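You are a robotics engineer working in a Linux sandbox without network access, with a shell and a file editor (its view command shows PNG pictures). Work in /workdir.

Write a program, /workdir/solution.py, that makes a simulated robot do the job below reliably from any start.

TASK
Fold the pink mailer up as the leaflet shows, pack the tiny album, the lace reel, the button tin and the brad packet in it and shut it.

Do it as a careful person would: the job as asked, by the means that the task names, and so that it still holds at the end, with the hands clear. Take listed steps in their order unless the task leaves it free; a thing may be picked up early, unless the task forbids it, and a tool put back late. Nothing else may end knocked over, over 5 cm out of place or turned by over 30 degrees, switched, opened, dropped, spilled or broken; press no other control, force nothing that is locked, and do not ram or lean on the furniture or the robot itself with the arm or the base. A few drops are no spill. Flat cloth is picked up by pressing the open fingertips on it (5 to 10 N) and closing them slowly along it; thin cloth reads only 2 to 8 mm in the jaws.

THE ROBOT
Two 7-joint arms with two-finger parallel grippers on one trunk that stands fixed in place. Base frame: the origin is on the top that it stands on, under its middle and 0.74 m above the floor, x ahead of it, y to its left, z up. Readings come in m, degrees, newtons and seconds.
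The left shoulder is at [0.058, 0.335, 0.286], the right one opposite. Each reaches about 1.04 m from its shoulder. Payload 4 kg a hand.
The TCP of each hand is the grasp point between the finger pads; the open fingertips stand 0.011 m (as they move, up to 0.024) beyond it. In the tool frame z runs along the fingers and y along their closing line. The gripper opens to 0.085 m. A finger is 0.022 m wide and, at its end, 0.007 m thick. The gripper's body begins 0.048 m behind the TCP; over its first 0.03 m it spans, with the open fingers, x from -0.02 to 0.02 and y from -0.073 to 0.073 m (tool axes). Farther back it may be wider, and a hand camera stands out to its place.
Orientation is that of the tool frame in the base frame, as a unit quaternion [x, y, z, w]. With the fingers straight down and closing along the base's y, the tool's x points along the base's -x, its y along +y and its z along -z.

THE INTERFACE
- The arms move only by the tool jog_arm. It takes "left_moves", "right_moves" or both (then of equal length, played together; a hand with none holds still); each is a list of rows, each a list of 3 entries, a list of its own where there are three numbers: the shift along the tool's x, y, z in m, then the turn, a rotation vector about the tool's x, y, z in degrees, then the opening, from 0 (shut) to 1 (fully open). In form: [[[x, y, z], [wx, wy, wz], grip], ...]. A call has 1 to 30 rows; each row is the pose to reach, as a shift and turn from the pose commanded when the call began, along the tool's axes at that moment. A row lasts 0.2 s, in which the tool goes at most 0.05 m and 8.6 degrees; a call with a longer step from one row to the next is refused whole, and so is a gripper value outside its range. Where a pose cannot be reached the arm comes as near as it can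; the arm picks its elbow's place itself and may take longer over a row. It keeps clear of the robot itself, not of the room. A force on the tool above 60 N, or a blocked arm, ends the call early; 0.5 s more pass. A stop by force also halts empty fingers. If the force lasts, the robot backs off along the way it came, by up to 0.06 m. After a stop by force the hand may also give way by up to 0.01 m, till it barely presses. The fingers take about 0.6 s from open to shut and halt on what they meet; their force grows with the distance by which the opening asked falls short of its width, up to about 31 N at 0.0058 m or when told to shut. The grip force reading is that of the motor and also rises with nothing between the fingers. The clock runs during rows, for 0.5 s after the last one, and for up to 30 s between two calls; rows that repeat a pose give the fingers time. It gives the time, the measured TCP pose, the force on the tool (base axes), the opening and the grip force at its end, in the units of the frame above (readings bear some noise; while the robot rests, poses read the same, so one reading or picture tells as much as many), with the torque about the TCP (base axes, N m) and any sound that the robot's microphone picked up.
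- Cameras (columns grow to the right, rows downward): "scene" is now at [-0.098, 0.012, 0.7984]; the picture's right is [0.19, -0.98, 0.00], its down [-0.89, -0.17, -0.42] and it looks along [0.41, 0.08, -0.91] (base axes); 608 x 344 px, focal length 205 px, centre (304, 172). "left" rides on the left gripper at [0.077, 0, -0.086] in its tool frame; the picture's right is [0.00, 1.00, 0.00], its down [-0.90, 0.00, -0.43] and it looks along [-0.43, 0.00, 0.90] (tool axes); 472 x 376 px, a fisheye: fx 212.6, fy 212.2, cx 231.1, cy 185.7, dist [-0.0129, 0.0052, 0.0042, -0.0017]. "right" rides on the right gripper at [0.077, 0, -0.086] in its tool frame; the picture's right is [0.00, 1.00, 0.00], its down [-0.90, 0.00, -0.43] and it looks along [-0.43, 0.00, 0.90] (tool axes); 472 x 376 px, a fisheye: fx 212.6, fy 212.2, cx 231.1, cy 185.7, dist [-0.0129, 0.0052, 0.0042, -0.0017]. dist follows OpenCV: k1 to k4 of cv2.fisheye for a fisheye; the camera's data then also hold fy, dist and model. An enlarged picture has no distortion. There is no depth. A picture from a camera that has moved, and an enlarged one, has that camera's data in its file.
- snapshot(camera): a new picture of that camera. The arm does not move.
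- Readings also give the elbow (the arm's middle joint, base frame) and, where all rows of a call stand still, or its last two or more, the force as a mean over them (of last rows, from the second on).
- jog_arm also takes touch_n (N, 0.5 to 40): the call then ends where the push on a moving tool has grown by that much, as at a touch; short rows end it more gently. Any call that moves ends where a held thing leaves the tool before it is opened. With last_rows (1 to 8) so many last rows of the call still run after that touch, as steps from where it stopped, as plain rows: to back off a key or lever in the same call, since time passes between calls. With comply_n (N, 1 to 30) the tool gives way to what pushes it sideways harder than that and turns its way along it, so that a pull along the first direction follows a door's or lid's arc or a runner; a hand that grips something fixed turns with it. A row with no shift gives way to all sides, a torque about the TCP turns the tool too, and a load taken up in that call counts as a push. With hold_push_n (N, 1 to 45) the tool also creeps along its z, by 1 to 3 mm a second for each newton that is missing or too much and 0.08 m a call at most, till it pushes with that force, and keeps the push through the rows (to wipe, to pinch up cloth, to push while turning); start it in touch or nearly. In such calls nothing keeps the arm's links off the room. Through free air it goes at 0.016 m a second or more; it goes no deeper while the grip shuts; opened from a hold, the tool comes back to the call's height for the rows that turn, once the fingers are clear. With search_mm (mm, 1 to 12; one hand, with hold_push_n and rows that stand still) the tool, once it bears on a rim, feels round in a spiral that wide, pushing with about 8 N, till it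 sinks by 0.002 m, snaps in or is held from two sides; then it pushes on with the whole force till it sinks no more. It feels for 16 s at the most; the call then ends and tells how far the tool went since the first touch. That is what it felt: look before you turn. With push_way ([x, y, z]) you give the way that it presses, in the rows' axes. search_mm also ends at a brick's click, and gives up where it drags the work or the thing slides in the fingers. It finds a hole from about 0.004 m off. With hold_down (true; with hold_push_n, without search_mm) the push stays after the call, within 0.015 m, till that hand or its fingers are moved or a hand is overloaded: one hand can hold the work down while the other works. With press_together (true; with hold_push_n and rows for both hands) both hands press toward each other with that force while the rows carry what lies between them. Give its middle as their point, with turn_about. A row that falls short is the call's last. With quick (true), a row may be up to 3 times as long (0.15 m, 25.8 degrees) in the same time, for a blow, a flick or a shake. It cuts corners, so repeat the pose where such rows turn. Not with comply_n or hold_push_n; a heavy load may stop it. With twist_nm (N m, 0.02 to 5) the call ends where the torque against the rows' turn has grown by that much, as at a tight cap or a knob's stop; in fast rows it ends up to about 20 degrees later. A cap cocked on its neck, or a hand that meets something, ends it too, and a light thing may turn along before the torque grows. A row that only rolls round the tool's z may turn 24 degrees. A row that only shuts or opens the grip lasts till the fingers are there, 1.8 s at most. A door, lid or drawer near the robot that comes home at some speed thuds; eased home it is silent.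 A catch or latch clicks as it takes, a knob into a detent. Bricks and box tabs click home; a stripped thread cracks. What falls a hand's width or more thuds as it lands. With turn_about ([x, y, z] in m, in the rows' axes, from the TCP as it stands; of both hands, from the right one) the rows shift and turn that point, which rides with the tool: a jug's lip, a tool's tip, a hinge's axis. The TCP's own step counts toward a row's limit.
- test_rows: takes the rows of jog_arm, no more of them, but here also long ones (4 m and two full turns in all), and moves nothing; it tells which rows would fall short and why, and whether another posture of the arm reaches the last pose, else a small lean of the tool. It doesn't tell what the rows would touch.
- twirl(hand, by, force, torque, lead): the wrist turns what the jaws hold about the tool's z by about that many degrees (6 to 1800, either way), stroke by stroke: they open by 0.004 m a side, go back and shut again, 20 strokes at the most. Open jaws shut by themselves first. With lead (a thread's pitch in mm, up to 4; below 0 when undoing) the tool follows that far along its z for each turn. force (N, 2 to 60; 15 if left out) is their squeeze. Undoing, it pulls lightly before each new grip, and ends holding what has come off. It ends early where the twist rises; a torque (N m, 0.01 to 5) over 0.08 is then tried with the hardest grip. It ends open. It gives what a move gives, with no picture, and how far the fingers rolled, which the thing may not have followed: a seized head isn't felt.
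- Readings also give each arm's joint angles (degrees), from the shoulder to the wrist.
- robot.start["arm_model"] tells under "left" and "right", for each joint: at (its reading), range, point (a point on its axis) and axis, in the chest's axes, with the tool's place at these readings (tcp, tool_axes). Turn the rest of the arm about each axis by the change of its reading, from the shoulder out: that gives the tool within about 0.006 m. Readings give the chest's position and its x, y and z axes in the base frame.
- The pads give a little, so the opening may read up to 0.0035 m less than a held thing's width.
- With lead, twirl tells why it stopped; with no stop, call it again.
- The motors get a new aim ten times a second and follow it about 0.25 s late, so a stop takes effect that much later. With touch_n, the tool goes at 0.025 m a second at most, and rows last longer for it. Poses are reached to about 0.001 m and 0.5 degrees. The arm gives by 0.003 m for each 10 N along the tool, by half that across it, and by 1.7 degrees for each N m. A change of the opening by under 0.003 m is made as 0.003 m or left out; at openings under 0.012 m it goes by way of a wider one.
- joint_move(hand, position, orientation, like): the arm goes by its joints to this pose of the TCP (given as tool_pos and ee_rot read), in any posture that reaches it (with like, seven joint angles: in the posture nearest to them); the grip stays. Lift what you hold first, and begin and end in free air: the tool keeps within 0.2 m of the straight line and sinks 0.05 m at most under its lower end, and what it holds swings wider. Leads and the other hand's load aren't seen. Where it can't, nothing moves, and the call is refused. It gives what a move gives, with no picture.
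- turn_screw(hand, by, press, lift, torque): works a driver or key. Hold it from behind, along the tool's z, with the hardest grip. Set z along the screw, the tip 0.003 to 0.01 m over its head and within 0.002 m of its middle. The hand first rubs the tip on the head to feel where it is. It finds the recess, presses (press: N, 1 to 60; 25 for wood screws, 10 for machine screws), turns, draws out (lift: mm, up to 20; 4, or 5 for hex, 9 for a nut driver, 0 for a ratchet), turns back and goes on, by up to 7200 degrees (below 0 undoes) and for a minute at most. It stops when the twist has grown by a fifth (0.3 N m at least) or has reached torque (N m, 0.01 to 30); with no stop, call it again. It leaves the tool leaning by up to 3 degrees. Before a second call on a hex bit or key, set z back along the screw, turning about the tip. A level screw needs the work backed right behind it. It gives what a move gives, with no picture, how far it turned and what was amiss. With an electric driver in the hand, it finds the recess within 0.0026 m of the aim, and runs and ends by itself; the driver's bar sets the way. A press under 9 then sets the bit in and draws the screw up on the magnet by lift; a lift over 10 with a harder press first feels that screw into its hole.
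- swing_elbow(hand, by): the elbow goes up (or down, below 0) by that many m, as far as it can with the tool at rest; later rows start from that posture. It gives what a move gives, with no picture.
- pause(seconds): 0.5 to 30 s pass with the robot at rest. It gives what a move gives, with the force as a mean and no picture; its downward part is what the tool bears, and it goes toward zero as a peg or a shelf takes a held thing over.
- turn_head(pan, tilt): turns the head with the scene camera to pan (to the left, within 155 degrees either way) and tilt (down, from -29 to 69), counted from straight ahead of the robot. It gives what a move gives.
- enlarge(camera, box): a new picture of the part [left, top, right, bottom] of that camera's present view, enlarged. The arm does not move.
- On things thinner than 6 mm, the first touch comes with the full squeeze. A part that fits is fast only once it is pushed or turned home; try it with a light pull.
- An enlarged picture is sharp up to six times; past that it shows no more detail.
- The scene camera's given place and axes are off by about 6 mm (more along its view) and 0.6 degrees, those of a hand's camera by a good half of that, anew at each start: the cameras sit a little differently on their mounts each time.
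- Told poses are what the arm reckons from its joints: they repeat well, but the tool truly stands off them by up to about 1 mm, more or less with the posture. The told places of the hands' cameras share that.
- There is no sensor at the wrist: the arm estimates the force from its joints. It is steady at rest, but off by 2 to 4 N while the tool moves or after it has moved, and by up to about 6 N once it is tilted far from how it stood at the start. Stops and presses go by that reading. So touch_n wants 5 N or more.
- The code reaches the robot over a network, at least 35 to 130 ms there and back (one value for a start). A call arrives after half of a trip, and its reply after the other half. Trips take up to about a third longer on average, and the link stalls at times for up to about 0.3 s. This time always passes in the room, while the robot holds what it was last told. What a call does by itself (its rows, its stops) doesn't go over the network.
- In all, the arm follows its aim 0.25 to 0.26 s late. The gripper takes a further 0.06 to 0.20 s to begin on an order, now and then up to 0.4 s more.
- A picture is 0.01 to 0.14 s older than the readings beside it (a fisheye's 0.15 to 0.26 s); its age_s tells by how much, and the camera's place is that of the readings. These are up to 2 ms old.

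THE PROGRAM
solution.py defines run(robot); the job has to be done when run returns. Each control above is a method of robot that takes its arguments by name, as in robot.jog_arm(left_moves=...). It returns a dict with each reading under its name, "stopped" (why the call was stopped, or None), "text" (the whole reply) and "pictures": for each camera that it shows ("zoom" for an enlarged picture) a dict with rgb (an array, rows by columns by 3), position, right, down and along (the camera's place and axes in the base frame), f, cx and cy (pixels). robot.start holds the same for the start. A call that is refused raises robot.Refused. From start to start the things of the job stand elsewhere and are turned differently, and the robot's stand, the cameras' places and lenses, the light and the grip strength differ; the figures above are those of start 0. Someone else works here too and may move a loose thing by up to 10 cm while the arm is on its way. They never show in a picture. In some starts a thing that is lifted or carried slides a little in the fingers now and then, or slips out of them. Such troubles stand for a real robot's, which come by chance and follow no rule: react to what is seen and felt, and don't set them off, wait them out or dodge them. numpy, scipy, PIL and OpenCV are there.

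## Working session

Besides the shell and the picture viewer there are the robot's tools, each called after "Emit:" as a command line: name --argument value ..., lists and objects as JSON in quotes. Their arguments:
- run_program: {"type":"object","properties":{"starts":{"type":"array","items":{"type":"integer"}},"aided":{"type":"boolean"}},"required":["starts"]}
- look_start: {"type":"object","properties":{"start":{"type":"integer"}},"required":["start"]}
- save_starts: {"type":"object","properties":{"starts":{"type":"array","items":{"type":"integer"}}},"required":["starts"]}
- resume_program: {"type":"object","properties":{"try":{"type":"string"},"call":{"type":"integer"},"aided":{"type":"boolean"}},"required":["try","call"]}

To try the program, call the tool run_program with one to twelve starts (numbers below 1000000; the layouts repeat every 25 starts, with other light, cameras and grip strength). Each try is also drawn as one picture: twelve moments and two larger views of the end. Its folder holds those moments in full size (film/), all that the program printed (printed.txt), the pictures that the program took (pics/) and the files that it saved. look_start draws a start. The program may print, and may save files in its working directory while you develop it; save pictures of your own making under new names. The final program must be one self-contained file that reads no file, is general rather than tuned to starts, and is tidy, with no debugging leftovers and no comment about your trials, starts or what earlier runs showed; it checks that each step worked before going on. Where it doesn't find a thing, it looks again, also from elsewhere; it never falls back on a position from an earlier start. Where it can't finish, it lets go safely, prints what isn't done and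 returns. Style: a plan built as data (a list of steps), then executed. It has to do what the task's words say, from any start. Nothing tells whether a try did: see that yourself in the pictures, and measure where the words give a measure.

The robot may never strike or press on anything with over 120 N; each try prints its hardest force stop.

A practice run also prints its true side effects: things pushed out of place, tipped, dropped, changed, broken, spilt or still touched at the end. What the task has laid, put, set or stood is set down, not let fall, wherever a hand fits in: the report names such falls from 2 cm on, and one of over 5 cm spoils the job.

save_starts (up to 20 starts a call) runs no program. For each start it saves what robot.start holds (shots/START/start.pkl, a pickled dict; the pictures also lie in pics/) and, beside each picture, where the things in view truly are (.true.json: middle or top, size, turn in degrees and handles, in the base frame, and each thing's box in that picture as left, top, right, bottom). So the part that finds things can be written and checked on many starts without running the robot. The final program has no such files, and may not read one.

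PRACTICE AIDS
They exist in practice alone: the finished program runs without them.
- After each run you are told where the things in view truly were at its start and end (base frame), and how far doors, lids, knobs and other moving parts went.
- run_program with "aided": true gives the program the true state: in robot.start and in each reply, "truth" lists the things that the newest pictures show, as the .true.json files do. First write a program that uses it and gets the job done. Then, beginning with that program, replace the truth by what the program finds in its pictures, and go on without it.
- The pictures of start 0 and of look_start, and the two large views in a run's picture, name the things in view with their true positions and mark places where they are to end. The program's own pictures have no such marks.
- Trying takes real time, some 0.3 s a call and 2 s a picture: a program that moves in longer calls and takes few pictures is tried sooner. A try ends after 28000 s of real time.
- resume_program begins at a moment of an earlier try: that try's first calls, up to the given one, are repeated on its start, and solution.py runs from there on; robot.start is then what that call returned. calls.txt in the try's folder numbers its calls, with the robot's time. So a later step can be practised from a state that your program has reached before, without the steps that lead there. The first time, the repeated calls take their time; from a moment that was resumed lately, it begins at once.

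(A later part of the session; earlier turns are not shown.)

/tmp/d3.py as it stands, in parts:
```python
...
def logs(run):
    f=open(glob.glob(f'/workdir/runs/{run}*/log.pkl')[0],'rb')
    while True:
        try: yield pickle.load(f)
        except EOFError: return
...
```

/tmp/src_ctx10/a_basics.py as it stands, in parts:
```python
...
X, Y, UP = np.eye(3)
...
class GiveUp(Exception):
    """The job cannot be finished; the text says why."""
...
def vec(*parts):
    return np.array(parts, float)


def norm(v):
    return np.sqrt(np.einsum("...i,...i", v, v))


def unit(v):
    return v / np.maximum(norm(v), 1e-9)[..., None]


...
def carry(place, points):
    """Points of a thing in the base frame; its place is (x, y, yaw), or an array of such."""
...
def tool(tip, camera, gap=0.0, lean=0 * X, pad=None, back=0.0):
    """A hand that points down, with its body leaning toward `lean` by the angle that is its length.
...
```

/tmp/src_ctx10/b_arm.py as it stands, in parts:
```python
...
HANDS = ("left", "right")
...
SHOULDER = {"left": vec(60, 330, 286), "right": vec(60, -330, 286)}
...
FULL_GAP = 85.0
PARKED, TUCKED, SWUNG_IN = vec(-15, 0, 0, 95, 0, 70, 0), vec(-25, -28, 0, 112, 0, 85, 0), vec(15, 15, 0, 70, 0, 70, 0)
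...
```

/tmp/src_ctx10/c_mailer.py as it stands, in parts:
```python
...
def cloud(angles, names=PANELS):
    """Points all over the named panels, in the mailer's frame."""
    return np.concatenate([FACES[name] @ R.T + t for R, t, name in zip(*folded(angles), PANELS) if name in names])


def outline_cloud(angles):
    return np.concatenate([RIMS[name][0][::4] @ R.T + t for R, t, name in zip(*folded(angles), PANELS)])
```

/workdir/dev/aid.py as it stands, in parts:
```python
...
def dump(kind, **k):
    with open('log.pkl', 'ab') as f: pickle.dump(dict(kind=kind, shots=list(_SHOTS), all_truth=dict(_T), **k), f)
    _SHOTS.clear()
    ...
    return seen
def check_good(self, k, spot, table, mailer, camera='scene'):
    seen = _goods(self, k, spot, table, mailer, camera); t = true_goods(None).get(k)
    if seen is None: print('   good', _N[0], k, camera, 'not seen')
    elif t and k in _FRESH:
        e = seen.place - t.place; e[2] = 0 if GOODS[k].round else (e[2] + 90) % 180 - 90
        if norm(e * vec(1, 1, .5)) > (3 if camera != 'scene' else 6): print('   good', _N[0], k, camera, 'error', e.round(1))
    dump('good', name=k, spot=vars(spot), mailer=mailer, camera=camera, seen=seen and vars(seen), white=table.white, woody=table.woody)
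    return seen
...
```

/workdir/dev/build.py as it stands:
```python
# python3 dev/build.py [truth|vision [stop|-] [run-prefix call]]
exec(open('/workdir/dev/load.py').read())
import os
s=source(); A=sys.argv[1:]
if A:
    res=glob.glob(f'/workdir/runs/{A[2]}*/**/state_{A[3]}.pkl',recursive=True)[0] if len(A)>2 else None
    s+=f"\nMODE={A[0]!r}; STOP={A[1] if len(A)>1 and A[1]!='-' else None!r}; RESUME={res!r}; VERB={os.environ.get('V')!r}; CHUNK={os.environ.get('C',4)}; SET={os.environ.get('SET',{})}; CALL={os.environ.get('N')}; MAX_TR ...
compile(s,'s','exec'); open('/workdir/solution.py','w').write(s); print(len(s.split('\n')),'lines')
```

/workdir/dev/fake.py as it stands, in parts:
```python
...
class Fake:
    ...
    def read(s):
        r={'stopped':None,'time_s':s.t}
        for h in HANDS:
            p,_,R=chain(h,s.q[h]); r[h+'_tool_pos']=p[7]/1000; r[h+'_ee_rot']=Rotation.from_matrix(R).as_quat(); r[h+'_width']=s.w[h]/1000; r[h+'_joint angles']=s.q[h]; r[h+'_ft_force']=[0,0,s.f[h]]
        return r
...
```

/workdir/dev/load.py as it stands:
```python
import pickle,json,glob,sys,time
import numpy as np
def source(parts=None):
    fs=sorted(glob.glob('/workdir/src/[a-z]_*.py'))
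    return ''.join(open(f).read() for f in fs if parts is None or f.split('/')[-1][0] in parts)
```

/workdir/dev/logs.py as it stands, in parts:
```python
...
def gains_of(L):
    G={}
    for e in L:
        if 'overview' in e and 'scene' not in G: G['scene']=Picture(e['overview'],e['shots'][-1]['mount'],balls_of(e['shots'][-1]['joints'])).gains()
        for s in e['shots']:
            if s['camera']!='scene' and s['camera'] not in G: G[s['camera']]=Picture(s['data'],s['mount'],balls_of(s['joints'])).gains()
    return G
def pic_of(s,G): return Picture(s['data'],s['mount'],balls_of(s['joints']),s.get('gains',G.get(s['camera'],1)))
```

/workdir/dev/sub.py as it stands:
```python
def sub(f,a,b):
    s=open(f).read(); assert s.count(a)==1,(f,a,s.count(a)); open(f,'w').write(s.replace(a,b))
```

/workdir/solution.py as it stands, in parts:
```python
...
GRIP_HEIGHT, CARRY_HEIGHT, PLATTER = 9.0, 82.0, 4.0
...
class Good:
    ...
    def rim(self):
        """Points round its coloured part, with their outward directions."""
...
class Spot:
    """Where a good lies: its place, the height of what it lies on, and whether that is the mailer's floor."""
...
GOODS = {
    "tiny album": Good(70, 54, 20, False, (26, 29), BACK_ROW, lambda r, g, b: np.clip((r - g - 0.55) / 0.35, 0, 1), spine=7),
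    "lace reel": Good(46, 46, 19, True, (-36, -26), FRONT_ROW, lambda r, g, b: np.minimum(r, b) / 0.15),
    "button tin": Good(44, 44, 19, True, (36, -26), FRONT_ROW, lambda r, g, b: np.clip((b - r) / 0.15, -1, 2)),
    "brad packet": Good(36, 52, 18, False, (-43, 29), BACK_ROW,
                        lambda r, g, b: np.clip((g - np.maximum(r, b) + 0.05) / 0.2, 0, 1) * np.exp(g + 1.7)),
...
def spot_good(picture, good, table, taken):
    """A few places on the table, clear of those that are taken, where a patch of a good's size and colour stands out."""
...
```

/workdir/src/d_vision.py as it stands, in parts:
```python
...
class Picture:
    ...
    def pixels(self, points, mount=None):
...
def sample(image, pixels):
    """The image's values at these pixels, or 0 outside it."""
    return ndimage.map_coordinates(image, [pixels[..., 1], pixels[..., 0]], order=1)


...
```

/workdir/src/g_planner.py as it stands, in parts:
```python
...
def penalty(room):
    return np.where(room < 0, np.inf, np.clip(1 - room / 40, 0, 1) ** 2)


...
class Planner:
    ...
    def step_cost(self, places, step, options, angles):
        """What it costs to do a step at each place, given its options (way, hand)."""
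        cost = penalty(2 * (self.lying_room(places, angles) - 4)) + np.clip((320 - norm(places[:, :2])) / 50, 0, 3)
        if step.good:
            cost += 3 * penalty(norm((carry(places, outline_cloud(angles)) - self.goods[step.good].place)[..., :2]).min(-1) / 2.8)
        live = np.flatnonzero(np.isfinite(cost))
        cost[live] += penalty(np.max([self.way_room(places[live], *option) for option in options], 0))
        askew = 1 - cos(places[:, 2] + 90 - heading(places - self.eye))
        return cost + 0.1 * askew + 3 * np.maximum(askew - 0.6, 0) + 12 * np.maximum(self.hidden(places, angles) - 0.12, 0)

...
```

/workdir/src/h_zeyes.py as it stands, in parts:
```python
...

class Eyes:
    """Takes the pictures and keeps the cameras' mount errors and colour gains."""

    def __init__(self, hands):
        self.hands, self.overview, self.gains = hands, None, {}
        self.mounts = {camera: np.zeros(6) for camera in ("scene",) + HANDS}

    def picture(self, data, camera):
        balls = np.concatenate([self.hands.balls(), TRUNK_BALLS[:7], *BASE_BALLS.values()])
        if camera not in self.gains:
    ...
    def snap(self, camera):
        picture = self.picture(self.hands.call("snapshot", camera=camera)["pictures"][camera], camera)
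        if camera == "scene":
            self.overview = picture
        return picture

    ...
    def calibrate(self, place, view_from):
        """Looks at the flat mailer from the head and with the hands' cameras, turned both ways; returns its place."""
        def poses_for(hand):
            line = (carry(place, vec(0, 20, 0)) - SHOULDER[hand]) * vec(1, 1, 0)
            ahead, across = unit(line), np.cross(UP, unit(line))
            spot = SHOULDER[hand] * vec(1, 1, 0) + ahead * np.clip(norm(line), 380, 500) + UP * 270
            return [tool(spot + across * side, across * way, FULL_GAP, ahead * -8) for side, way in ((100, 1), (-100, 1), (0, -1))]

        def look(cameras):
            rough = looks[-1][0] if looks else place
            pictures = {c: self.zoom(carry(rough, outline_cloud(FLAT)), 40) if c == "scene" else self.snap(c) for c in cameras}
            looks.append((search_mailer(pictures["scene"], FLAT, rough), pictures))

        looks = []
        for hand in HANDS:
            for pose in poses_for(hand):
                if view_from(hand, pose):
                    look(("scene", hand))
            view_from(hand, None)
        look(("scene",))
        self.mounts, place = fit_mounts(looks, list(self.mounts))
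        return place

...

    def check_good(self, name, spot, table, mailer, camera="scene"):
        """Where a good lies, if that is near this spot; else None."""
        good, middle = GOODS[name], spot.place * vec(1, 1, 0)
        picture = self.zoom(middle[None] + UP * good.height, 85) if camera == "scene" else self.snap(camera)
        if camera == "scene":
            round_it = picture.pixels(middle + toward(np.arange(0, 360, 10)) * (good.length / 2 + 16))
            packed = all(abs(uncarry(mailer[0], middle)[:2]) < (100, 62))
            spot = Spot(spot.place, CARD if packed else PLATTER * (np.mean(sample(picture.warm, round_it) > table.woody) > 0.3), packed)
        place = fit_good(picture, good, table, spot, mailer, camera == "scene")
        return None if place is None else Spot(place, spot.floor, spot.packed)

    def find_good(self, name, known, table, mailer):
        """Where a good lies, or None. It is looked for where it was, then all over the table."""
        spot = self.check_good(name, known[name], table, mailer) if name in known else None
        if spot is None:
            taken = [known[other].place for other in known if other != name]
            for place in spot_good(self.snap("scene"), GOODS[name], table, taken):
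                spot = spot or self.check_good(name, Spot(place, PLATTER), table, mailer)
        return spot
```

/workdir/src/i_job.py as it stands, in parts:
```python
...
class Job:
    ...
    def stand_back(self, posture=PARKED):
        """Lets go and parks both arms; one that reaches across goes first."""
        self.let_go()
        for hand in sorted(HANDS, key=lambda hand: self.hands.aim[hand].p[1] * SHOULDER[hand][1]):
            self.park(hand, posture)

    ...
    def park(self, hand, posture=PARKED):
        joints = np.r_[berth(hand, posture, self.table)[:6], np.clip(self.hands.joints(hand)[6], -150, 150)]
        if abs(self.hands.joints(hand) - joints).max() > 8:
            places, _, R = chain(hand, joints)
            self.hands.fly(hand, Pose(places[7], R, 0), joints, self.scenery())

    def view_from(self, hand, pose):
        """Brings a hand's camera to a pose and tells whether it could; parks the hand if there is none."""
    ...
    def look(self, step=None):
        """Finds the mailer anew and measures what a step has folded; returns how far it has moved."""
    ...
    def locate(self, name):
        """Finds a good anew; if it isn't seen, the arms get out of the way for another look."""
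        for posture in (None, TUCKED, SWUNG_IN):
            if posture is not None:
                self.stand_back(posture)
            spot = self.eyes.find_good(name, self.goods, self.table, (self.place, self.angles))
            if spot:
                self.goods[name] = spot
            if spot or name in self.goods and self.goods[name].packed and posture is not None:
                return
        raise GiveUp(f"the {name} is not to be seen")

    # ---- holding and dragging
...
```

```bash
cd /workdir; rm -rf /tmp/src_ctx11; cp -r src /tmp/src_ctx11; cat > /tmp/ed1.py <<'EOF'
exec(open('/workdir/dev/sub.py').read())
sub('g_planner.py','''        if step.good:
            cost += 3 * penalty(norm((carry(places, outline_cloud(angles)) - self.goods[step.good].place)[..., :2]).min(-1) / 2.8)
''','''        if step.good:
            good, points = self.goods[step.good].place * vec(1, 1, 0), carry(places, cloud(angles)[::5])
            from_good, from_sight = norm((points - good)[..., :2]), norm(np.cross(points - self.eye, unit(good - self.eye)))
            cost += 3 * penalty(from_good.min(-1) / 2.9) + 3 * penalty(from_sight.min(-1) - 25).clip(max=1)
''')
sub('h_zeyes.py','''class Eyes:
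''','''def lookouts(hand, point, farthest, height):
    """Poses from which a hand's camera looks down on a point of the table, turned both ways."""
    line = (point - SHOULDER[hand]) * vec(1, 1, 0)
    ahead, across = unit(line), np.cross(UP, unit(line))
    spot = SHOULDER[hand] * vec(1, 1, 0) + ahead * np.clip(norm(line), 380, farthest) + UP * height
    return [tool(spot + across * side, across * way, FULL_GAP, ahead * -8) for side, way in ((100, 1), (-100, 1), (0, -1))]


class Eyes:
''')
sub('h_zeyes.py','''        def poses_for(hand):
            line = (carry(place, vec(0, 20, 0)) - SHOULDER[hand]) * vec(1, 1, 0)
            ahead, across = unit(line), np.cross(UP, unit(line))
            spot = SHOULDER[hand] * vec(1, 1, 0) + ahead * np.clip(norm(line), 380, 500) + UP * 270
            return [tool(spot + across * side, across * way, FULL_GAP, ahead * -8) for side, way in ((100, 1), (-100, 1), (0, -1))]

''','')
sub('h_zeyes.py','for pose in poses_for(hand):','for pose in lookouts(hand, carry(place, vec(0, 20, 0)), 500, 270):')
sub('h_zeyes.py','''    def find_good(self, name, known, table, mailer):
        """Where a good lies, or None. It is looked for where it was, then all over the table."""
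        spot = self.check_good(name, known[name], table, mailer) if name in known else None
        if spot is None:
            taken = [known[other].place for other in known if other != name]
            for place in spot_good(self.snap("scene"), GOODS[name], table, taken):
                spot = spot or self.check_good(name, Spot(place, PLATTER), table, mailer)
        return spot
''','''    def find_good(self, name, known, table, mailer, camera):
        """Where a good lies, or None. It is looked for where it was, then all over the table."""
        spot = self.check_good(name, known[name], table, mailer, camera) if name in known else None
        if spot is None:
            taken = [known[other].place for other in known if other != name]
            for place in spot_good(self.snap(camera), GOODS[name], table, taken):
                spot = spot or self.check_good(name, Spot(place, PLATTER), table, mailer, camera)
        return spot
''')
sub('h_zeyes.py','def check_good(self, name, spot, table, mailer, camera="scene"):','def check_good(self, name, spot, table, mailer, camera):')
sub('i_job.py','''        """Finds a good anew; if it isn't seen, the arms get out of the way for another look."""
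        for posture in (None, TUCKED, SWUNG_IN):
            if posture is not None:
                self.stand_back(posture)
            spot = self.eyes.find_good(name, self.goods, self.table, (self.place, self.angles))
            if spot:
                self.goods[name] = spot
            if spot or name in self.goods and self.goods[name].packed and posture is not None:
                return
        raise GiveUp(f"the {name} is not to be seen")
''','''        """Finds a good anew; if the head doesn't see it, the arms get out of the way, and then the hands' cameras look."""
        def cameras():
            yield "scene"
            for posture in (TUCKED, SWUNG_IN):
                self.stand_back(posture)
                yield "scene"
            loose = [spot.place for spot in self.goods.values() if not spot.packed]
            middle = self.goods[name].place if name in self.goods else np.mean(loose or [self.place], 0)
            self.stand_back()
            for hand in sorted(HANDS, key=lambda hand: norm((middle - SHOULDER[hand])[:2])):
                yield from (hand for pose in lookouts(hand, middle, 580, 310) if self.view_from(hand, pose))
                self.park(hand)

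        for looks, camera in enumerate(cameras()):
            spot = self.eyes.find_good(name, self.goods, self.table, (self.place, self.angles), camera)
            if spot:
                self.goods[name] = spot
            if spot or looks and name in self.goods and self.goods[name].packed:
                return
        raise GiveUp(f"the {name} is not to be seen")
''')
EOF
cat dev/sub.py; cd src && python3 /tmp/ed1.py; cd ..; cat dev/dryall.sh; sed -n 1,200p dev/fake.py | head -120
```

```text
def sub(f,a,b):
    s=open(f).read(); assert s.count(a)==1,(f,a,s.count(a)); open(f,'w').write(s.replace(a,b))
export OMP_NUM_THREADS=1 OPENBLAS_NUM_THREADS=1
python3 dev/fake.py 0 1 2 3 4 5 6 7 8 9 10 11 > /tmp/f1.txt 2>&1 &
python3 dev/fake.py 12 13 14 15 16 17 18 19 20 21 22 24 > /tmp/f2.txt 2>&1; wait
cat /tmp/f1.txt /tmp/f2.txt | python3 -c "
import sys,re
t=sys.stdin.read().replace('\n  DRAG',' |')
bad=[]
for l in t.split('\n'):
    if '!!' in l: m=re.findall(r'(?:self|other|box) (-?\d+)',l); bad.append(l.split()[1][0]+l.split()[2][0]+'/'.join(m)); continue
    l=re.sub(r' \w+:[LR](2\d|[3-9]\d|1\d\d)(/(2\d|[3-9]\d|1\d\d))?(?= |$)','.',l).replace(', ',',').replace(' -> ','>').replace(' room ',' r')
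    print(l,'!!' if bad else '',' '.join(bad[:4])); bad=[]
"
# dry run on the arm model: python3 dev/fake.py starts...
exec(open('/workdir/dev/load.py').read()); exec(source())
class Fake:
    class Refused(Exception): pass
    def __init__(s,st):
        s.q={h:np.array(st[h+'_joint angles']) for h in HANDS}; s.w={h:85. for h in HANDS}; s.t=0; s.f={h:0 for h in HANDS}; s.start=s.read(); s.want=3; s.n=0
    def read(s):
        r={'stopped':None,'time_s':s.t}
        for h in HANDS:
            p,_,R=chain(h,s.q[h]); r[h+'_tool_pos']=p[7]/1000; r[h+'_ee_rot']=Rotation.from_matrix(R).as_quat(); r[h+'_width']=s.w[h]/1000; r[h+'_joint angles']=s.q[h]; r[h+'_ft_force']=[0,0,s.f[h]]
        return r
    def check(s,h,track,tag):
        o=OTHER[h]; a=self_room(h,track).min(); b=gaps(arm_balls(h,track),ARM_RADII,arm_balls(o,s.q[o]),ARM_RADII).min()
        c=99
        if tag=='fly' and JOB.place is not None: c=(JOB.scenery()(arm_balls(h,track))-ARM_RADII).min()
        elif JOB.table is not None: c=JOB.table.arm_room(arm_balls(h,track)).min()
        if min(a,b+15,c-3)<0: print('   !!',tag,h,'self %.0f other %.0f box %.0f'%(a,b,c),track[-1].round(),LOG[-1].strip()[:14] if LOG else '',[f.function for f in __import__('inspect').stack()[3:8] if f.function in vars(Job)][:2])
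    def jog_arm(s,left_moves=None,right_moves=None,**k):
        h,m=('left',left_moves) if left_moves else ('right',right_moves)
        p,_,R=chain(h,s.q[h]); rows=[Pose(p[7]+R@np.array(a)*1000,R@Rotation.from_rotvec(np.radians(b)).as_matrix(),g) for a,b,g in m]
        tr=follow(h,s.q[h][None],rows+rows[-1:])[0]; s.check(h,tr,'jog'); s.q[h]=tr[-1]; s.w[h]=max(m[-1][2]*85,s.want); s.t+=.2*len(m)+.6; s.f[h]=k.get('hold_push_n',0)
        return s.read()
    def joint_move(s,hand,position,orientation,like):
        q=follow(hand,np.array([like]),[Pose(np.array(position)*1000,Rotation.from_quat(orientation).as_matrix(),0)]*2)[0,-1]
        s.check(hand,s.q[hand]+(q-s.q[hand])*np.linspace(0,1,30)[:,None],'fly'); s.t+=1+abs(q-s.q[hand]).max()/50; s.q[hand]=q; s.n+=1; return s.read()
    def pause(s,seconds): s.t+=seconds; return s.read()
    def turn_head(s,**k): return s.read()
def dry(n):
    global JOB
    st=pickle.load(open(f'/workdir/shots/{n}/start.pkl','rb')); T={}
    for c in ('left','right','scene'): T.update({t['name']:t for t in json.load(open(f'/workdir/shots/{n}/pics/000_{c}.true.json'))['things']})
    pl=lambda t: vec(t['centre'][0]*1000,t['centre'][1]*1000,t['yaw'])
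    rob=Fake(st); JOB=job=Job(rob); e=job.eyes; P0=pl(T['pink mailer'])
    pic=e.picture(st['pictures']['scene'],'scene'); g=search_mailer(pic,FLAT,P0)
    pic.mount=fit_mounts([(g,{'scene':pic})],['scene'])[0]['scene']
    from scipy.optimize import least_squares
    pts=outline_cloud(FLAT); g=fit_mounts([(g,{'scene':pic})],['scene'])[1]; want=pic.pixels(carry(g,pts))
    pic.mount=least_squares(lambda m:(pic.pixels(carry(P0,pts),m)-want).ravel(),pic.mount).x; e.overview=pic
    e.snap=lambda c:pic; e.find_blank=lambda:P0; e.overview=pic; e.zoom=lambda *a:pic
    globals()['search_mailer_']=search_mailer
    def cal(place,view_from):
        globals()['search_mailer']=lambda *a:P0; globals()['fit_mounts_']=fit_mounts; globals()['fit_mounts']=lambda *a:(e.mounts,P0)
        r=Eyes.calibrate(e,place,view_from); globals()['search_mailer']=search_mailer_; globals()['fit_mounts']=fit_mounts_; return r
    e.calibrate=cal
    e.track=lambda place,angles,step=None,anywhere=False:(place,{**angles,**(step.leaves if step else {})})
    e.find_good=lambda k,known,table,mailer: known.get(k) or Spot(pl(T[k])+UP*(90 if k=='tiny album' else 0),4)
    e.check_good=lambda k,spot,*a: spot
    global LOG; LOG=log=[]
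    def wrapf(name,f):
        o=getattr(job,name)
        def g(*a,**k): f(*a); return o(*a,**k)
        setattr(job,name,g)
    def d(pinch,path,c): rob.want=3; log.append(f'\n  DRAG {c.hand[0]}{pinch[0]}/{pinch[1]} a{c.room:.0f} room {job.planner.lying_room(path,job.angles).min():.0f} -> {path[-1].round().astype(int).tolist()}')
    wrapf('drag',d); wrapf('fold',lambda s,c: log.append(f"{''.join(w[0] for w in s.name.split() if w!='the')}:{c.hand[0].upper()}{c.room:.0f}"))
    def pk(s): rob.want=GOODS[s.good].width; a,b=job.choose_grips(s); log.append(f'{s.good.split()[1]}:{a.hand[0].upper()}{a.room:.0f}/{b.room:.0f}')
    wrapf('pack',pk)
    t0=time.time(); t1=t0
    try: job.survey(); t1=time.time(); job.work(); job.stand_back()
    except (GiveUp,Hitch) as x: log.append('FAIL '+str(x))
    print(n,P0.round().astype(int).tolist(),'edge',round(job.planner.table.offset) if job.planner else None,f'cpu {t1-t0:.0f}+{time.time()-t1:.0f} sim {rob.t:.0f} flights {rob.n}',' '.join(log),flush=True)
for n in sys.argv[1:]: dry(int(n))
```

```bash
cd /workdir; sed -i 's/e.find_good=lambda k,known,table,mailer:/e.find_good=lambda k,known,table,mailer,camera:/' dev/fake.py; sed -i "s/def check_good(self, k, spot, table, mailer, camera='scene')/def check_good(self, k, spot, table, mailer, camera)/" dev/aid.py; T=3 python3 dev/build.py vision tuck 104_start268 218; echo "DRAG_COST = 50" >> solution.py; sed -n '216,220p' runs/104_start268/calls.txt | cut -c1-120; grep -n "check_good(" src/*.py | cut -c1-160
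```

```text
2200 lines
216 572.6 s joint_move
217 582.9 s joint_move
218 583.0 s enlarge
219 584.7 s jog_arm
220 584.8 s enlarge
src/h_zeyes.py:116:    def check_good(self, name, spot, table, mailer, camera):
src/h_zeyes.py:129:        spot = self.check_good(name, known[name], table, mailer, camera) if name in known else None
src/h_zeyes.py:133:                spot = spot or self.check_good(name, Spot(place, PLATTER), table, mailer, camera)
src/i_job.py:305:            spot = spot or self.eyes.check_good(name, before, self.table, (self.place, self.angles), camera)
```

Emit:
resume_program --try "104_start268" --call 218 --aided true

```text
start 268: the program ran to its end; ended at 714 s after 85 calls; force stops 0; side effects: none; picture: runs/105_start268/film.png
truly, at the start (base frame, m): pink mailer middle [0.254, -0.181, 0.002], turned -27.0 degrees; tiny album middle [0.576, -0.092, 0.014], turned 21.0 degrees; pink mailer inside top [0.256, -0.177, 0.003], turned -27.0 degrees; lace reel middle [0.657, -0.065, 0.014], turned 18.0 degrees; button tin middle [0.607, -0.187, 0.014], turned 10.0 degrees; brad packet middle [0.685, -0.161, 0.013], turned 14.0 degrees; pink mailer right inner wall middle [0.443, -0.278, 0.002], turned to 0.0 degrees (shut 90.0, open 0.0); pink mailer right wall top middle [0.412, -0.262, 0.002], turned to 0.0 degrees (shut 90.0, open 0.0); pink mailer right outer wall middle [0.38, -0.246, 0.002], turned to 0.0 degrees (shut 90.0, open 0.0); pink mailer right front ear middle [0.33, -0.33, 0.002], turned to -0.0 degrees (shut 90.0, open 0.0); pink mailer right back ear middle [0.419, -0.156, 0.002], turned to 0.0 degrees (shut 90.0, open 0.0); pink mailer right lid wing middle [0.453, -0.061, 0.002], turned to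 0.0 degrees (shut 90.0, open 0.0); wooden goods platter middle [0.63, -0.127, 0.005], turned 18.0 degrees; pink mailer tuck flap middle [0.387, 0.077, 0.002], turned to -0.0 degrees (shut 90.0, open 0.0); mailer leaflet middle [0.388, 0.271, 0.133], turned -14.0 degrees; pink mailer lid middle [0.344, -0.006, 0.002], turned to 0.0 degrees (shut 90.0, open 0.0)
truly, at the end (base frame, m): pink mailer middle [0.461, -0.05, 0.002], turned -120.0 degrees; tiny album middle [0.479, -0.083, 0.013], turned 152.0 degrees; pink mailer inside top [0.464, -0.052, 0.003], turned -120.0 degrees; lace reel middle [0.664, -0.075, 0.014], turned 20.0 degrees; button tin middle [0.615, -0.195, 0.014], turned 11.0 degrees; brad packet middle [0.694, -0.169, 0.013], turned 16.0 degrees; mailer leaflet middle [0.388, 0.271, 0.133], turned -14.0 degrees; pink mailer right lid wing middle [0.46, -0.19, 0.133], turned to 0.8 degrees (shut 90.0, open 0.0); pink mailer tuck flap middle [0.524, -0.087, 0.225], turned to -0.1 degrees (shut 90.0, open 0.0); pink mailer left lid wing middle [0.582, 0.02, 0.133], turned to 0.6 degrees (shut 90.0, open 0.0); pink mailer left wall top middle [0.514, 0.041, 0.066], turned to 92.3 degrees (shut 90.0, open 0.0); pink mailer right wall top middle [0.408, -0.142, 0.066], turned to 92.4 degrees (shut 90.0, open 0.0); pink mailer left outer wall middle [0.515, 0.044, 0.034], turned to 89.6 degrees (shut 90.0, open 0.0); pink mailer lid middle [0.521, -0.085, 0.131], turned to -1.5 degrees (shut 90.0, open 0.0); pink mailer left inner wall middle [0.512, 0.037, 0.034], turned to 87.1 degrees (shut 90.0, open 0.0)
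truly, parts that move: pink mailer right inner wall turns from 90 (shut) to 0 (open) degrees: 0 at the start, 0 to 126.6 on the way, 87 at the end; pink mailer right wall top turns from 90 (shut) to 0 (open) degrees: 0 at the start, -0.1 to 94.1 on the way, 92.4 at the end; pink mailer right outer wall turns from 90 (shut) to 0 (open) degrees: 0 at the start, -0.2 to 90.4 on the way, 89.6 at the end; pink mailer right front ear turns from 90 (shut) to 0 (open) degrees: -0 at the start, -78.8 to 153.3 on the way, 89.6 at the end; pink mailer right back ear turns from 90 (shut) to 0 (open) degrees: 0 at the start, -47.9 to 150.3 on the way, 89.6 at the end; pink mailer right lid wing turns from 90 (shut) to 0 (open) degrees: 0 at the start, 0 to 1.3 on the way, 0.8 at the end; pink mailer tuck flap turns from 90 (shut) to 0 (open) degrees: -0 at the start, -0.1 to -0 on the way, -0.1 at the end; pink mailer lid turns from 90 (shut) to 0 (open) degrees: 0 at the start, -1.5 to 3 on the way, -1.5 at the end
   good 221 tiny album scene not seen
   good 223 tiny album scene not seen
   good 224 tiny album scene not seen
   good 225 tiny album scene not seen
   good 226 tiny album scene not seen
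   good 229 tiny album scene not seen
   good 231 tiny album scene not seen
   good 232 tiny album scene not seen
   good 233 tiny album scene not seen
   good 234 tiny album scene not seen
   good 237 tiny album scene not seen
   good 239 tiny album scene not seen
   good 240 tiny album scene not seen
   good 241 tiny album scene not seen
   good 242 tiny album scene not seen
   good 246 tiny album right error [-2.2  3.6  0. ]
#219 t=653 pack the tiny album True [ 0.5 -0. ] 1
   good 268 lace reel scene not seen
   good 270 lace reel scene error [-266.8   -0.3    0. ]
   good 274 lace reel left error [-281.3    1.3    0. ]
#267 t=677 pack the lace reel True [ 60.3 264.6] -62
pack the lace reel: the lace reel is not in the fingers
   good 282 button tin scene not seen
   good 284 button tin scene error [-543.5  205.7    0. ]
   good 287 button tin left not seen
   good 288 button tin scene not seen
#281 t=689 pack the button tin False [122.5 244.8] -69
pack the button tin: the button tin has been moved
   good 290 button tin scene error [-544.   206.7    0. ]
   good 292 button tin left not seen
   good 293 button tin scene not seen
#289 t=700 pack the button tin False [122.5 244.8] -69
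pack the button tin: the button tin has been moved
   good 295 button tin scene not seen
   good 297 button tin scene error [-543.5  205.7    0. ]
   good 299 button tin left not seen
   good 300 button tin scene not seen
#294 t=710 pack the button tin False [122.5 244.8] -69
pack the button tin: the button tin has been moved
Stopped: could not pack the button tin.
Not done: pack the button tin; pack the brad packet; bend the tuck; fold the left wing in; fold the right wing in; shut the lid
```

```bash
cd /workdir; cat sheet.py | head -30; python3 sheet.py 105_start268 '2[4-8]*' '0:24' 6 0.45; ls runs/105_start268/pics/*.png | sed 's/.*\///' | tr '\n' ' '
```

```text
import sys,glob,cv2,numpy as np,os
run=sorted(glob.glob('runs/*'))[-1] if sys.argv[1]=='-' else glob.glob('runs/'+sys.argv[1]+'*')[0]
pat=sys.argv[2] if len(sys.argv)>2 else '*'
fs=[f for p in pat.split(',') for f in glob.glob(f'{run}/pics/{p}.png') if not os.path.basename(f).startswith('000')]
fs=sorted(set(fs))
if len(sys.argv)>3: fs=eval('fs['+sys.argv[3]+']')
cols=int(sys.argv[4]) if len(sys.argv)>4 else 3
sc=float(sys.argv[5]) if len(sys.argv)>5 else 1
ims=[(255*(cv2.imread(f)/255.)**float(os.environ.get("G",1))).astype("u1") for f in fs]
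H=max(i.shape[0] for i in ims);W=max(i.shape[1] for i in ims)
o=np.zeros((H*((len(ims)+cols-1)//cols),W*min(cols,len(ims)),3),'u1')
for k,(i,f) in enumerate(zip(ims,fs)):
    cv2.putText(i,os.path.basename(f)[:-4],(3,15),0,.5,(0,255,255),1)
    o[k//cols*H:k//cols*H+i.shape[0],k%cols*W:k%cols*W+i.shape[1]]=i
cv2.imwrite('pics/s.png',cv2.resize(o,None,fx=sc,fy=sc,interpolation=cv2.INTER_AREA));print(run,len(fs))
runs/105_start268 22
253_zoom.png 254_scene.png 256_zoom.png 257_scene.png 258_zoom.png 259_zoom.png 260_zoom.png 261_zoom.png 264_zoom.png 265_scene.png 266_zoom.png 267_zoom.png 268_zoom.png 269_zoom.png 272_zoom.png 273_scene.png 274_zoom.png 275_zoom.png 276_zoom.png 277_zoom.png 281_right.png 284_right.png 293_zoom.png 302_zoom.png 303_zoom.png 304_zoom.png 305_scene.png 306_zoom.png 310_left.png 318_zoom.png 319_scene.png 320_zoom.png 323_left.png 324_zoom.png 326_zoom.png 328_left.png 329_zoom.png 331_zoom.png 332_scene.png 333_zoom.png 335_left.png 336_zoom.png 
```

```bash
cd /workdir; python3 sheet.py 105_start268 '281_*,284_*,293_*,302_*,304_*,306_*,310_*,318_*,320_*' '0:24' 3 0.62; sed -n '219,290p' runs/105_start268/calls.txt | tr '\n' ';' | cut -c1-2000
```

```text
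runs/105_start268 9
219 581.6 s snapshot;220 589.4 s jog_arm;221 589.5 s enlarge;222 589.6 s snapshot;223 589.8 s enlarge;224 589.9 s enlarge;225 590.2 s enlarge;226 590.3 s enlarge;227 593.8 s joint_move;228 595.8 s joint_move;229 595.9 s enlarge;230 596.0 s snapshot;231 596.2 s enlarge;232 596.3 s enlarge;233 596.4 s enlarge;234 596.6 s enlarge;235 600.1 s joint_move;236 603.0 s joint_move;237 603.1 s enlarge;238 603.2 s snapshot;239 603.3 s enlarge;240 603.5 s enlarge;241 603.6 s enlarge;242 603.7 s enlarge;243 606.5 s joint_move;244 608.6 s joint_move;245 614.3 s joint_move;246 614.4 s snapshot;247 619.5 s joint_move;248 620.9 s jog_arm;249 621.0 s snapshot;250 622.2 s jog_arm;251 624.0 s jog_arm;252 625.7 s jog_arm;253 627.1 s jog_arm;254 629.1 s joint_move;255 637.1 s joint_move;256 639.7 s joint_move;257 639.8 s enlarge;258 640.6 s jog_arm;259 642.2 s jog_arm;260 644.2 s jog_arm;261 645.7 s jog_arm;262 646.9 s jog_arm;263 647.9 s jog_arm;264 650.5 s joint_move;265 653.2 s joint_move;266 653.2 s enlarge;267 653.4 s enlarge;268 653.6 s enlarge;269 653.7 s snapshot;270 653.8 s enlarge;271 662.9 s joint_move;272 664.4 s joint_move;273 665.8 s jog_arm;274 665.9 s snapshot;275 667.1 s jog_arm;276 668.9 s jog_arm;277 670.4 s jog_arm;278 671.6 s jog_arm;279 672.6 s jog_arm;280 674.6 s joint_move;281 676.9 s joint_move;282 677.0 s enlarge;283 677.0 s snapshot;284 677.2 s enlarge;285 682.6 s joint_move;286 683.4 s jog_arm;287 683.5 s snapshot;288 683.6 s enlarge;289 689.0 s joint_move;290 689.1 s enlarge;
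```

View /workdir/pics/s.png

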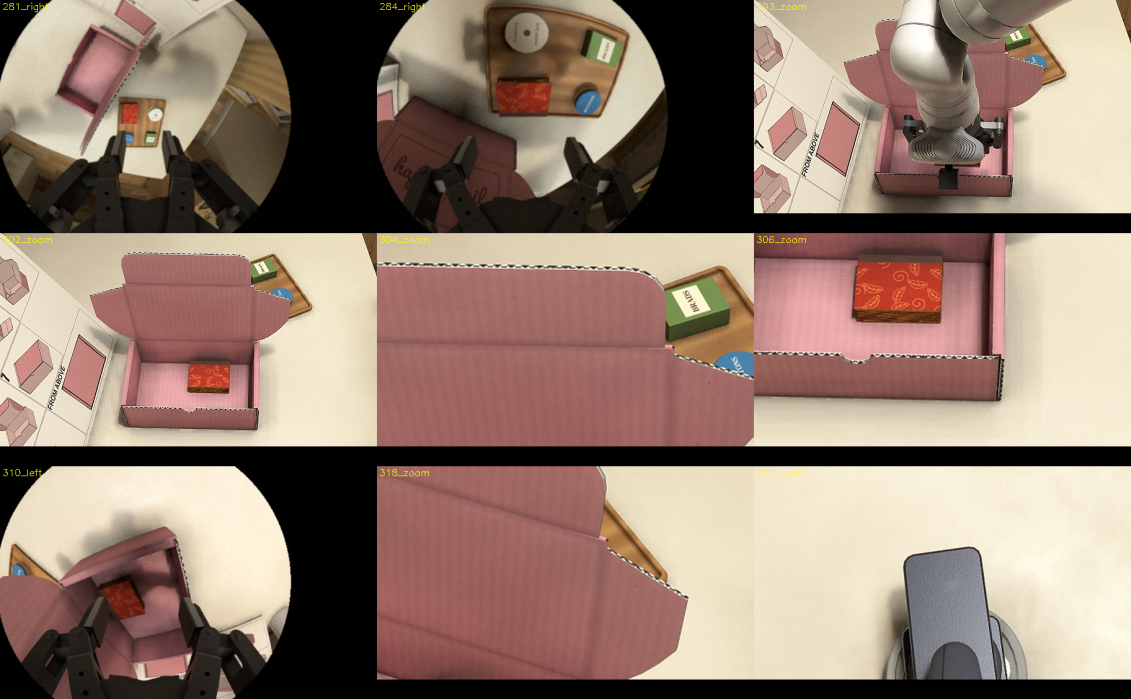

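```bash
cd /workdir; sed -n '1,/^class Outline/p' src/d_vision.py; cat dev/logs.py; cat dev/tgoods2.py; ls -d runs/*/ | while read d; do [ -f $d/log.pkl ] && echo -n "$(basename $d) "; done; df -h /workdir | tail -1
```

```text
# ---------------------------------------------------------------- pictures

PINK = 0.05
TABLE_TINT = vec(1.07, 1, 0.87)


class Picture:
    """A picture with its camera. A mount error is a shift and a turn in the camera's own axes."""

    def __init__(self, data, mount, balls, gains=1.0):
        self.data, self.mount = data, mount
        raw = cv2.GaussianBlur(data["rgb"].astype(np.float32), (0, 0), 0.7)
        red, green, blue = cv2.split((raw + 4) * np.float32(gains))
        # In an overexposed picture the card's red is cut off first; what is left of its pinkness restores it.
        red += (raw[..., 0] > 250) * (raw[..., 1] < 250) * np.maximum(np.minimum(4 * (red - 2 * green + blue), 1.38 * green - red), 0)
        self.rgb, self.pink = cv2.merge([red, green, blue]), (red - 2 * green + blue) / (red + green + blue)
        self.card = np.clip((self.pink - PINK) / 0.04 + 0.5, 0, 1) * (blue > 0.8 * green) * (red < 2.2 * green)
        self.warm = np.log(red / blue)
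        self.eye, axes = self.camera(mount)
        self.clear = np.ones(self.pink.shape, np.float32)
        for middle, radius in zip(balls[:, :3], balls[:, 3]):
            if (middle - self.eye) @ axes[:, 2] > 2 * radius + 25:
                ring = toward(np.arange(0, 360, 30)) @ aimed(middle, middle - self.eye, axes[:, 0]).R.T
                cv2.fillConvexPoly(self.clear, np.int32(self.pixels(middle + ring * (radius + 8))), 0)

    def gains(self):
        """What the colours must be multiplied by for the table, the brightest thing round the robot, to have its usual tint."""
        pixels = self.pixels(plane(span(40, 440, 8), span(-500, 500, 8)))
        colours = np.stack([sample(channel, pixels) for channel in cv2.split(self.rgb)], -1)[sample(self.clear, pixels) > 0.99]
        colours = colours[(colours[:, 1] > 0.85 * np.percentile(np.r_[colours[:, 1], 0], 90)) & (colours.max(1) < 254)]
        return TABLE_TINT / np.median(colours / colours[:, 1:2], 0) if len(colours) > 50 else 1.0

    def camera(self, mount):
        axes = np.column_stack([self.data[k] for k in ("right", "down", "along")])
        return 1000 * np.array(self.data["position"]) + axes @ mount[:3], axes @ turn(mount[3:], norm(mount[3:]))

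    def pixels(self, points, mount=None):
        eye, axes = self.camera(self.mount if mount is None else mount)
        d, data = (points - eye) @ axes, self.data
        if "dist" in data:
            angle = np.arctan2(norm(d[..., :2]), d[..., 2])[..., None]
            flat = unit(d[..., :2]) * angle * np.polyval(np.r_[data["dist"][::-1], 1], angle ** 2)
        else:
            flat = d[..., :2] / np.maximum(d[..., 2:], 1)
        return flat * vec(data["f"], data.get("fy", data["f"])) + vec(data["cx"], data["cy"]) - 0.5

    def scale(self, point):
        """Pixels to a mm at this point."""
        return self.data["f"] / norm(point - self.eye)

    def step_down(self, image, pixels, normals, reach):
        """Where the image falls most along each normal, within reach: how far on, and the levels before and after."""
        offsets = np.arange(-np.ceil(reach) - 3, np.ceil(reach) + 3.1, 0.5)
        line = pixels[:, None] + normals[:, None] * offsets[:, None]
        sideways = normals[:, None, ::-1] * [1, -1]
        profile = np.mean([sample(image, line + sideways * k) for k in (-1.5, 0, 1.5)], 0)
        fall = profile[:, 4:-8] - profile[:, 8:-4]
        i, n = fall[:, 1:-1].argmax(1) + 1, np.arange(len(pixels))
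        before, at, after = (fall[n, i + k] for k in (-1, 0, 1))
        nudge = np.clip((after - before) / (2 * np.maximum(2 * at - before - after, 1e-9)), -1, 1)
        return offsets[i + 6] + nudge / 2, profile[n, i], np.min([profile[n, i + k] for k in (8, 10, 12)], 0)


def sample(image, pixels):
    """The image's values at these pixels, or 0 outside it."""
    return ndimage.map_coordinates(image, [pixels[..., 1], pixels[..., 0]], order=1)


def solve(residuals, guess, prior, spread):
    """Robust Gauss-Newton steps; residuals are in mm. Returns the values and how uncertain each stays."""
    for _ in range(3):
        r = residuals(guess)
        J = np.column_stack([(residuals(guess + d) - r) / 0.05 for d in 0.05 * np.eye(len(guess))])
        weight = 1 / (1 + (r / max(0.6, 1.5 * np.median(abs(r)))) ** 2) / 4
        normal = J.T @ (J * weight[:, None]) + np.diag(spread ** -2.0)
        guess = guess - np.linalg.solve(normal, J.T @ (weight * r) + (guess - prior) / spread ** 2)
    return guess, np.sqrt(np.diag(np.linalg.inv(normal)))


# ---------------------------------------------------------------- seeing the mailer

def stencil(outline):
    image = np.zeros((660, 660), np.uint8)
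    return cv2.fillPoly(image, [np.int32(np.round(outline)) + 330], 1).astype(bool)


def cut_marks(name):
    """Which points of a panel's rim lie on a cut edge rather than on a crease."""
    u, v = np.int32(np.round(RIMS[name][0] + 2.5 * RIMS[name][1])[:, :2].T) + 330
    return ~np.any([STENCILS[i, v, u] for i, other in enumerate(PANELS) if other == PANELS[name][0] or PANELS[other][0] == name], 0)


STENCILS = np.array([stencil(panel[3]) for panel in PANELS.values()])
RIM_PANEL = np.concatenate([[i] * len(RIMS[name][0]) for i, name in enumerate(PANELS)])
RIM_POINT, RIM_OUT = (np.concatenate([RIMS[name][k] for name in PANELS]) for k in (0, 1))
RIM_CUT = np.concatenate([cut_marks(name) for name in PANELS])


def first_hit(frames, eye, points):
    """How far beyond each point the ray from the eye first meets the card; all in the mailer's frame."""
    R, t = frames
    start, way = (eye - t)[:, None] @ R, unit(points - eye) @ R
    length = -start[..., 2] / np.where(abs(way[..., 2]) < 1e-6, 1e-6, way[..., 2])
    u, v = (np.clip(start[..., k] + way[..., k] * length + 330.5, 0, 659).astype(int) for k in (0, 1))
    return np.where(STENCILS[np.arange(len(R))[:, None], v, u], length, np.inf).min(0) - norm(points - eye)


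def rims(frames, eye):
    """The rims of the faces that are turned to the eye, and which way is outward from each."""
    R, t = frames
    side = np.sign(np.sum((eye - t) * R[..., 2], 1))[RIM_PANEL, None]
    return (np.einsum("nij,nj->ni", R[RIM_PANEL], RIM_POINT + UP * side * CARD / 2) + t[RIM_PANEL],
            np.einsum("nij,nj->ni", R[RIM_PANEL], RIM_OUT))


class Outline:
exec(open('/workdir/dev/load.py').read()); exec(source())
def read(run):
    f=open(f'/workdir/runs/{run}/log.pkl','rb'); L=[]
    while True:
        try: L.append(pickle.load(f))
        except EOFError: return L
def balls_of(joints):
    return np.concatenate([np.c_[arm_balls(h,joints[h]),ARM_RADII] for h in HANDS]+[TRUNK_BALLS[:7],*BASE_BALLS.values()])
def short(n): return ''.join(w[0] for w in n.split() if w != 'the')
def gains_of(L):
    G={}
    for e in L:
        if 'overview' in e and 'scene' not in G: G['scene']=Picture(e['overview'],e['shots'][-1]['mount'],balls_of(e['shots'][-1]['joints'])).gains()
        for s in e['shots']:
            if s['camera']!='scene' and s['camera'] not in G: G[s['camera']]=Picture(s['data'],s['mount'],balls_of(s['joints'])).gains()
    return G
def pic_of(s,G): return Picture(s['data'],s['mount'],balls_of(s['joints']),s.get('gains',G.get(s['camera'],1)))
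import sys,time
exec(open('/workdir/dev/logs.py').read())
for run in sys.argv[1].split(','):
    L=read(run); table=None; angles=FLAT; out=[]
    for e in L:
        if e['kind']=='cal': place=e['seen']
        if e['kind']=='track' and e['seen']: place,angles=e['seen']
        if e['kind']!='goods': continue
        s=e['shots'][-1]; p=Picture(s['data'],s['mount'],balls_of(s['joints']))
        if table is None: table=Table(Picture(e['overview'],s['mount'],balls_of(s['joints'])),place)
        eyes=Eyes(None); eyes.zoom=lambda *a: p; line=[]
        for k,t in e['seen'].items():
            px=p.pixels(t['place']*(1,1,0)+UP*20)
            if not (40<px[0]<570 and 40<px[1]<300): continue
            t0=time.time(); sp=eyes.check_good(k,Spot(t['place']+np.random.randn(3)*(6,6,40),4),table,(place,angles))
            if sp is None: line.append(f'{short(k)} NONE p{t["packed"]:d}'); continue
            d=sp.place-t['place']; d[2]=0 if GOODS[k].round else (d[2]+90)%180-90
            line.append(f'{short(k)} {d.round(1).tolist()} f{sp.floor:.0f}')
        print(run[4:],s['n'],' '.join(line))
print(time.time()-t0)
075_start20 076_start20 077_start20 077_start3 078_start1 078_start13 078_start20 078_start21 079_start21 080_start21 081_start21 082_start21 083_start21 084_start21 088_start100 088_start104 088_start107 088_start111 088_start113 088_start121 093_start210 093_start215 093_start217 093_start218 093_start222 094_start222 095_start222 096_start222 097_start222 098_start222 099_start222 104_start257 104_start260 104_start261 104_start268 104_start272 104_start274 105_start268 /dev/vda        252G  5.1G   77G   7% /
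```

```bash
cd /workdir; ls shots | wc -l; cat > dev/tcol.py <<'EOF'
exec(open('/workdir/dev/logs.py').read())
import os
rows=[]
for run in sorted(os.listdir('/workdir/runs')):
    if run<'088' or not os.path.exists(f'/workdir/runs/{run}/log.pkl'): continue
    try: L=read(run)
    except Exception as x: print(run,x); continue
    G=gains_of(L)
    for e in L:
        if e['kind']!='good' or not e['seen'] or not e['shots']: continue
        s=e['shots'][-1]; p=pic_of(s,G); k=e['name']; g=GOODS[k]; sp=e['seen']
        t=e['all_truth'].get(k); err=norm(vec(*t['centre'][:2])*1000-sp['place'][:2]) if t else -1
        pts=g.rim()[0][None]*vec(.55,.7,.85)[:,None,None]
        px=p.pixels(carry(sp['place'],pts.reshape(-1,3))+UP*(sp['floor']+g.height))
        c=np.stack([sample(ch,px) for ch in cv2.split(p.rgb)],-1)
        l=np.log(np.maximum(c,1)/e['white']); 
        rows.append((run,k,e['camera'],sp['packed'],err,*np.median(l,0),np.median(l[:,0]-l[:,1]),np.median(l[:,2]-l[:,1])))
    del L
pickle.dump(rows,open('/tmp/col.pkl','wb'))
for k in GOODS:
    for cam in ('scene','hand'):
        for packed in (False,True):
            R=np.array([r[5:] for r in rows if r[1]==k and (r[2]=='scene')==(cam=='scene') and r[3]==packed and r[4]<15])
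            if len(R): print(k,cam,packed,len(R),'g',R[:,1].min().round(2),R[:,1].max().round(2),'r-g',R[:,3].min().round(2),R[:,3].max().round(2),'b-g',R[:,4].min().round(2),R[:,4].max().round(2))
for r in rows:
    if r[4]>=15: print(r[:4],np.round(r[4:],2))
EOF
python3 dev/tcol.py
```

```text
85
tiny album scene False 28 g -1.74 -1.36 r-g 1.06 1.21 b-g -0.46 -0.26
tiny album scene True 13 g -2.06 -1.23 r-g 1.05 1.18 b-g -0.39 -0.24
tiny album hand False 14 g -1.85 -1.2 r-g 0.93 1.14 b-g -0.52 -0.29
lace reel scene False 29 g -0.13 0.06 r-g -0.02 0.08 b-g -0.08 0.03
lace reel scene True 12 g -0.53 -0.0 r-g -0.01 0.08 b-g -0.11 0.05
lace reel hand False 13 g -0.43 0.07 r-g -0.02 0.14 b-g -0.19 0.02
button tin scene False 28 g -0.8 -0.28 r-g -0.59 -0.13 b-g 0.05 0.42
button tin scene True 12 g -1.12 -0.61 r-g -0.57 -0.34 b-g 0.25 0.46
button tin hand False 12 g -1.05 0.08 r-g -0.58 -0.06 b-g 0.08 0.38
brad packet scene False 28 g -0.74 -0.47 r-g -0.26 -0.11 b-g -0.55 -0.34
brad packet scene True 12 g -0.76 -0.44 r-g -0.23 -0.09 b-g -0.53 -0.3
brad packet hand False 12 g -0.92 -0.4 r-g -0.23 -0.08 b-g -0.58 -0.36
('105_start268', 'lace reel', 'scene', True) [ 2.6683e+02 -6.0000e-02 -3.3000e-01 -2.0000e-01  2.7000e-01  1.3000e-01]
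('105_start268', 'lace reel', 'left', True) [ 2.8134e+02 -6.2000e-01 -9.7000e-01 -8.8000e-01  3.4000e-01  1.0000e-01]
('105_start268', 'button tin', 'scene', False) [ 5.8111e+02 -6.4000e-01 -5.7000e-01 -3.7000e-01 -7.0000e-02  2.0000e-01]
('105_start268', 'button tin', 'scene', False) [ 5.8193e+02 -6.4000e-01 -5.8000e-01 -3.7000e-01 -7.0000e-02  2.0000e-01]
('105_start268', 'button tin', 'scene', False) [ 5.8111e+02 -6.4000e-01 -5.7000e-01 -3.7000e-01 -7.0000e-02  2.0000e-01]
```

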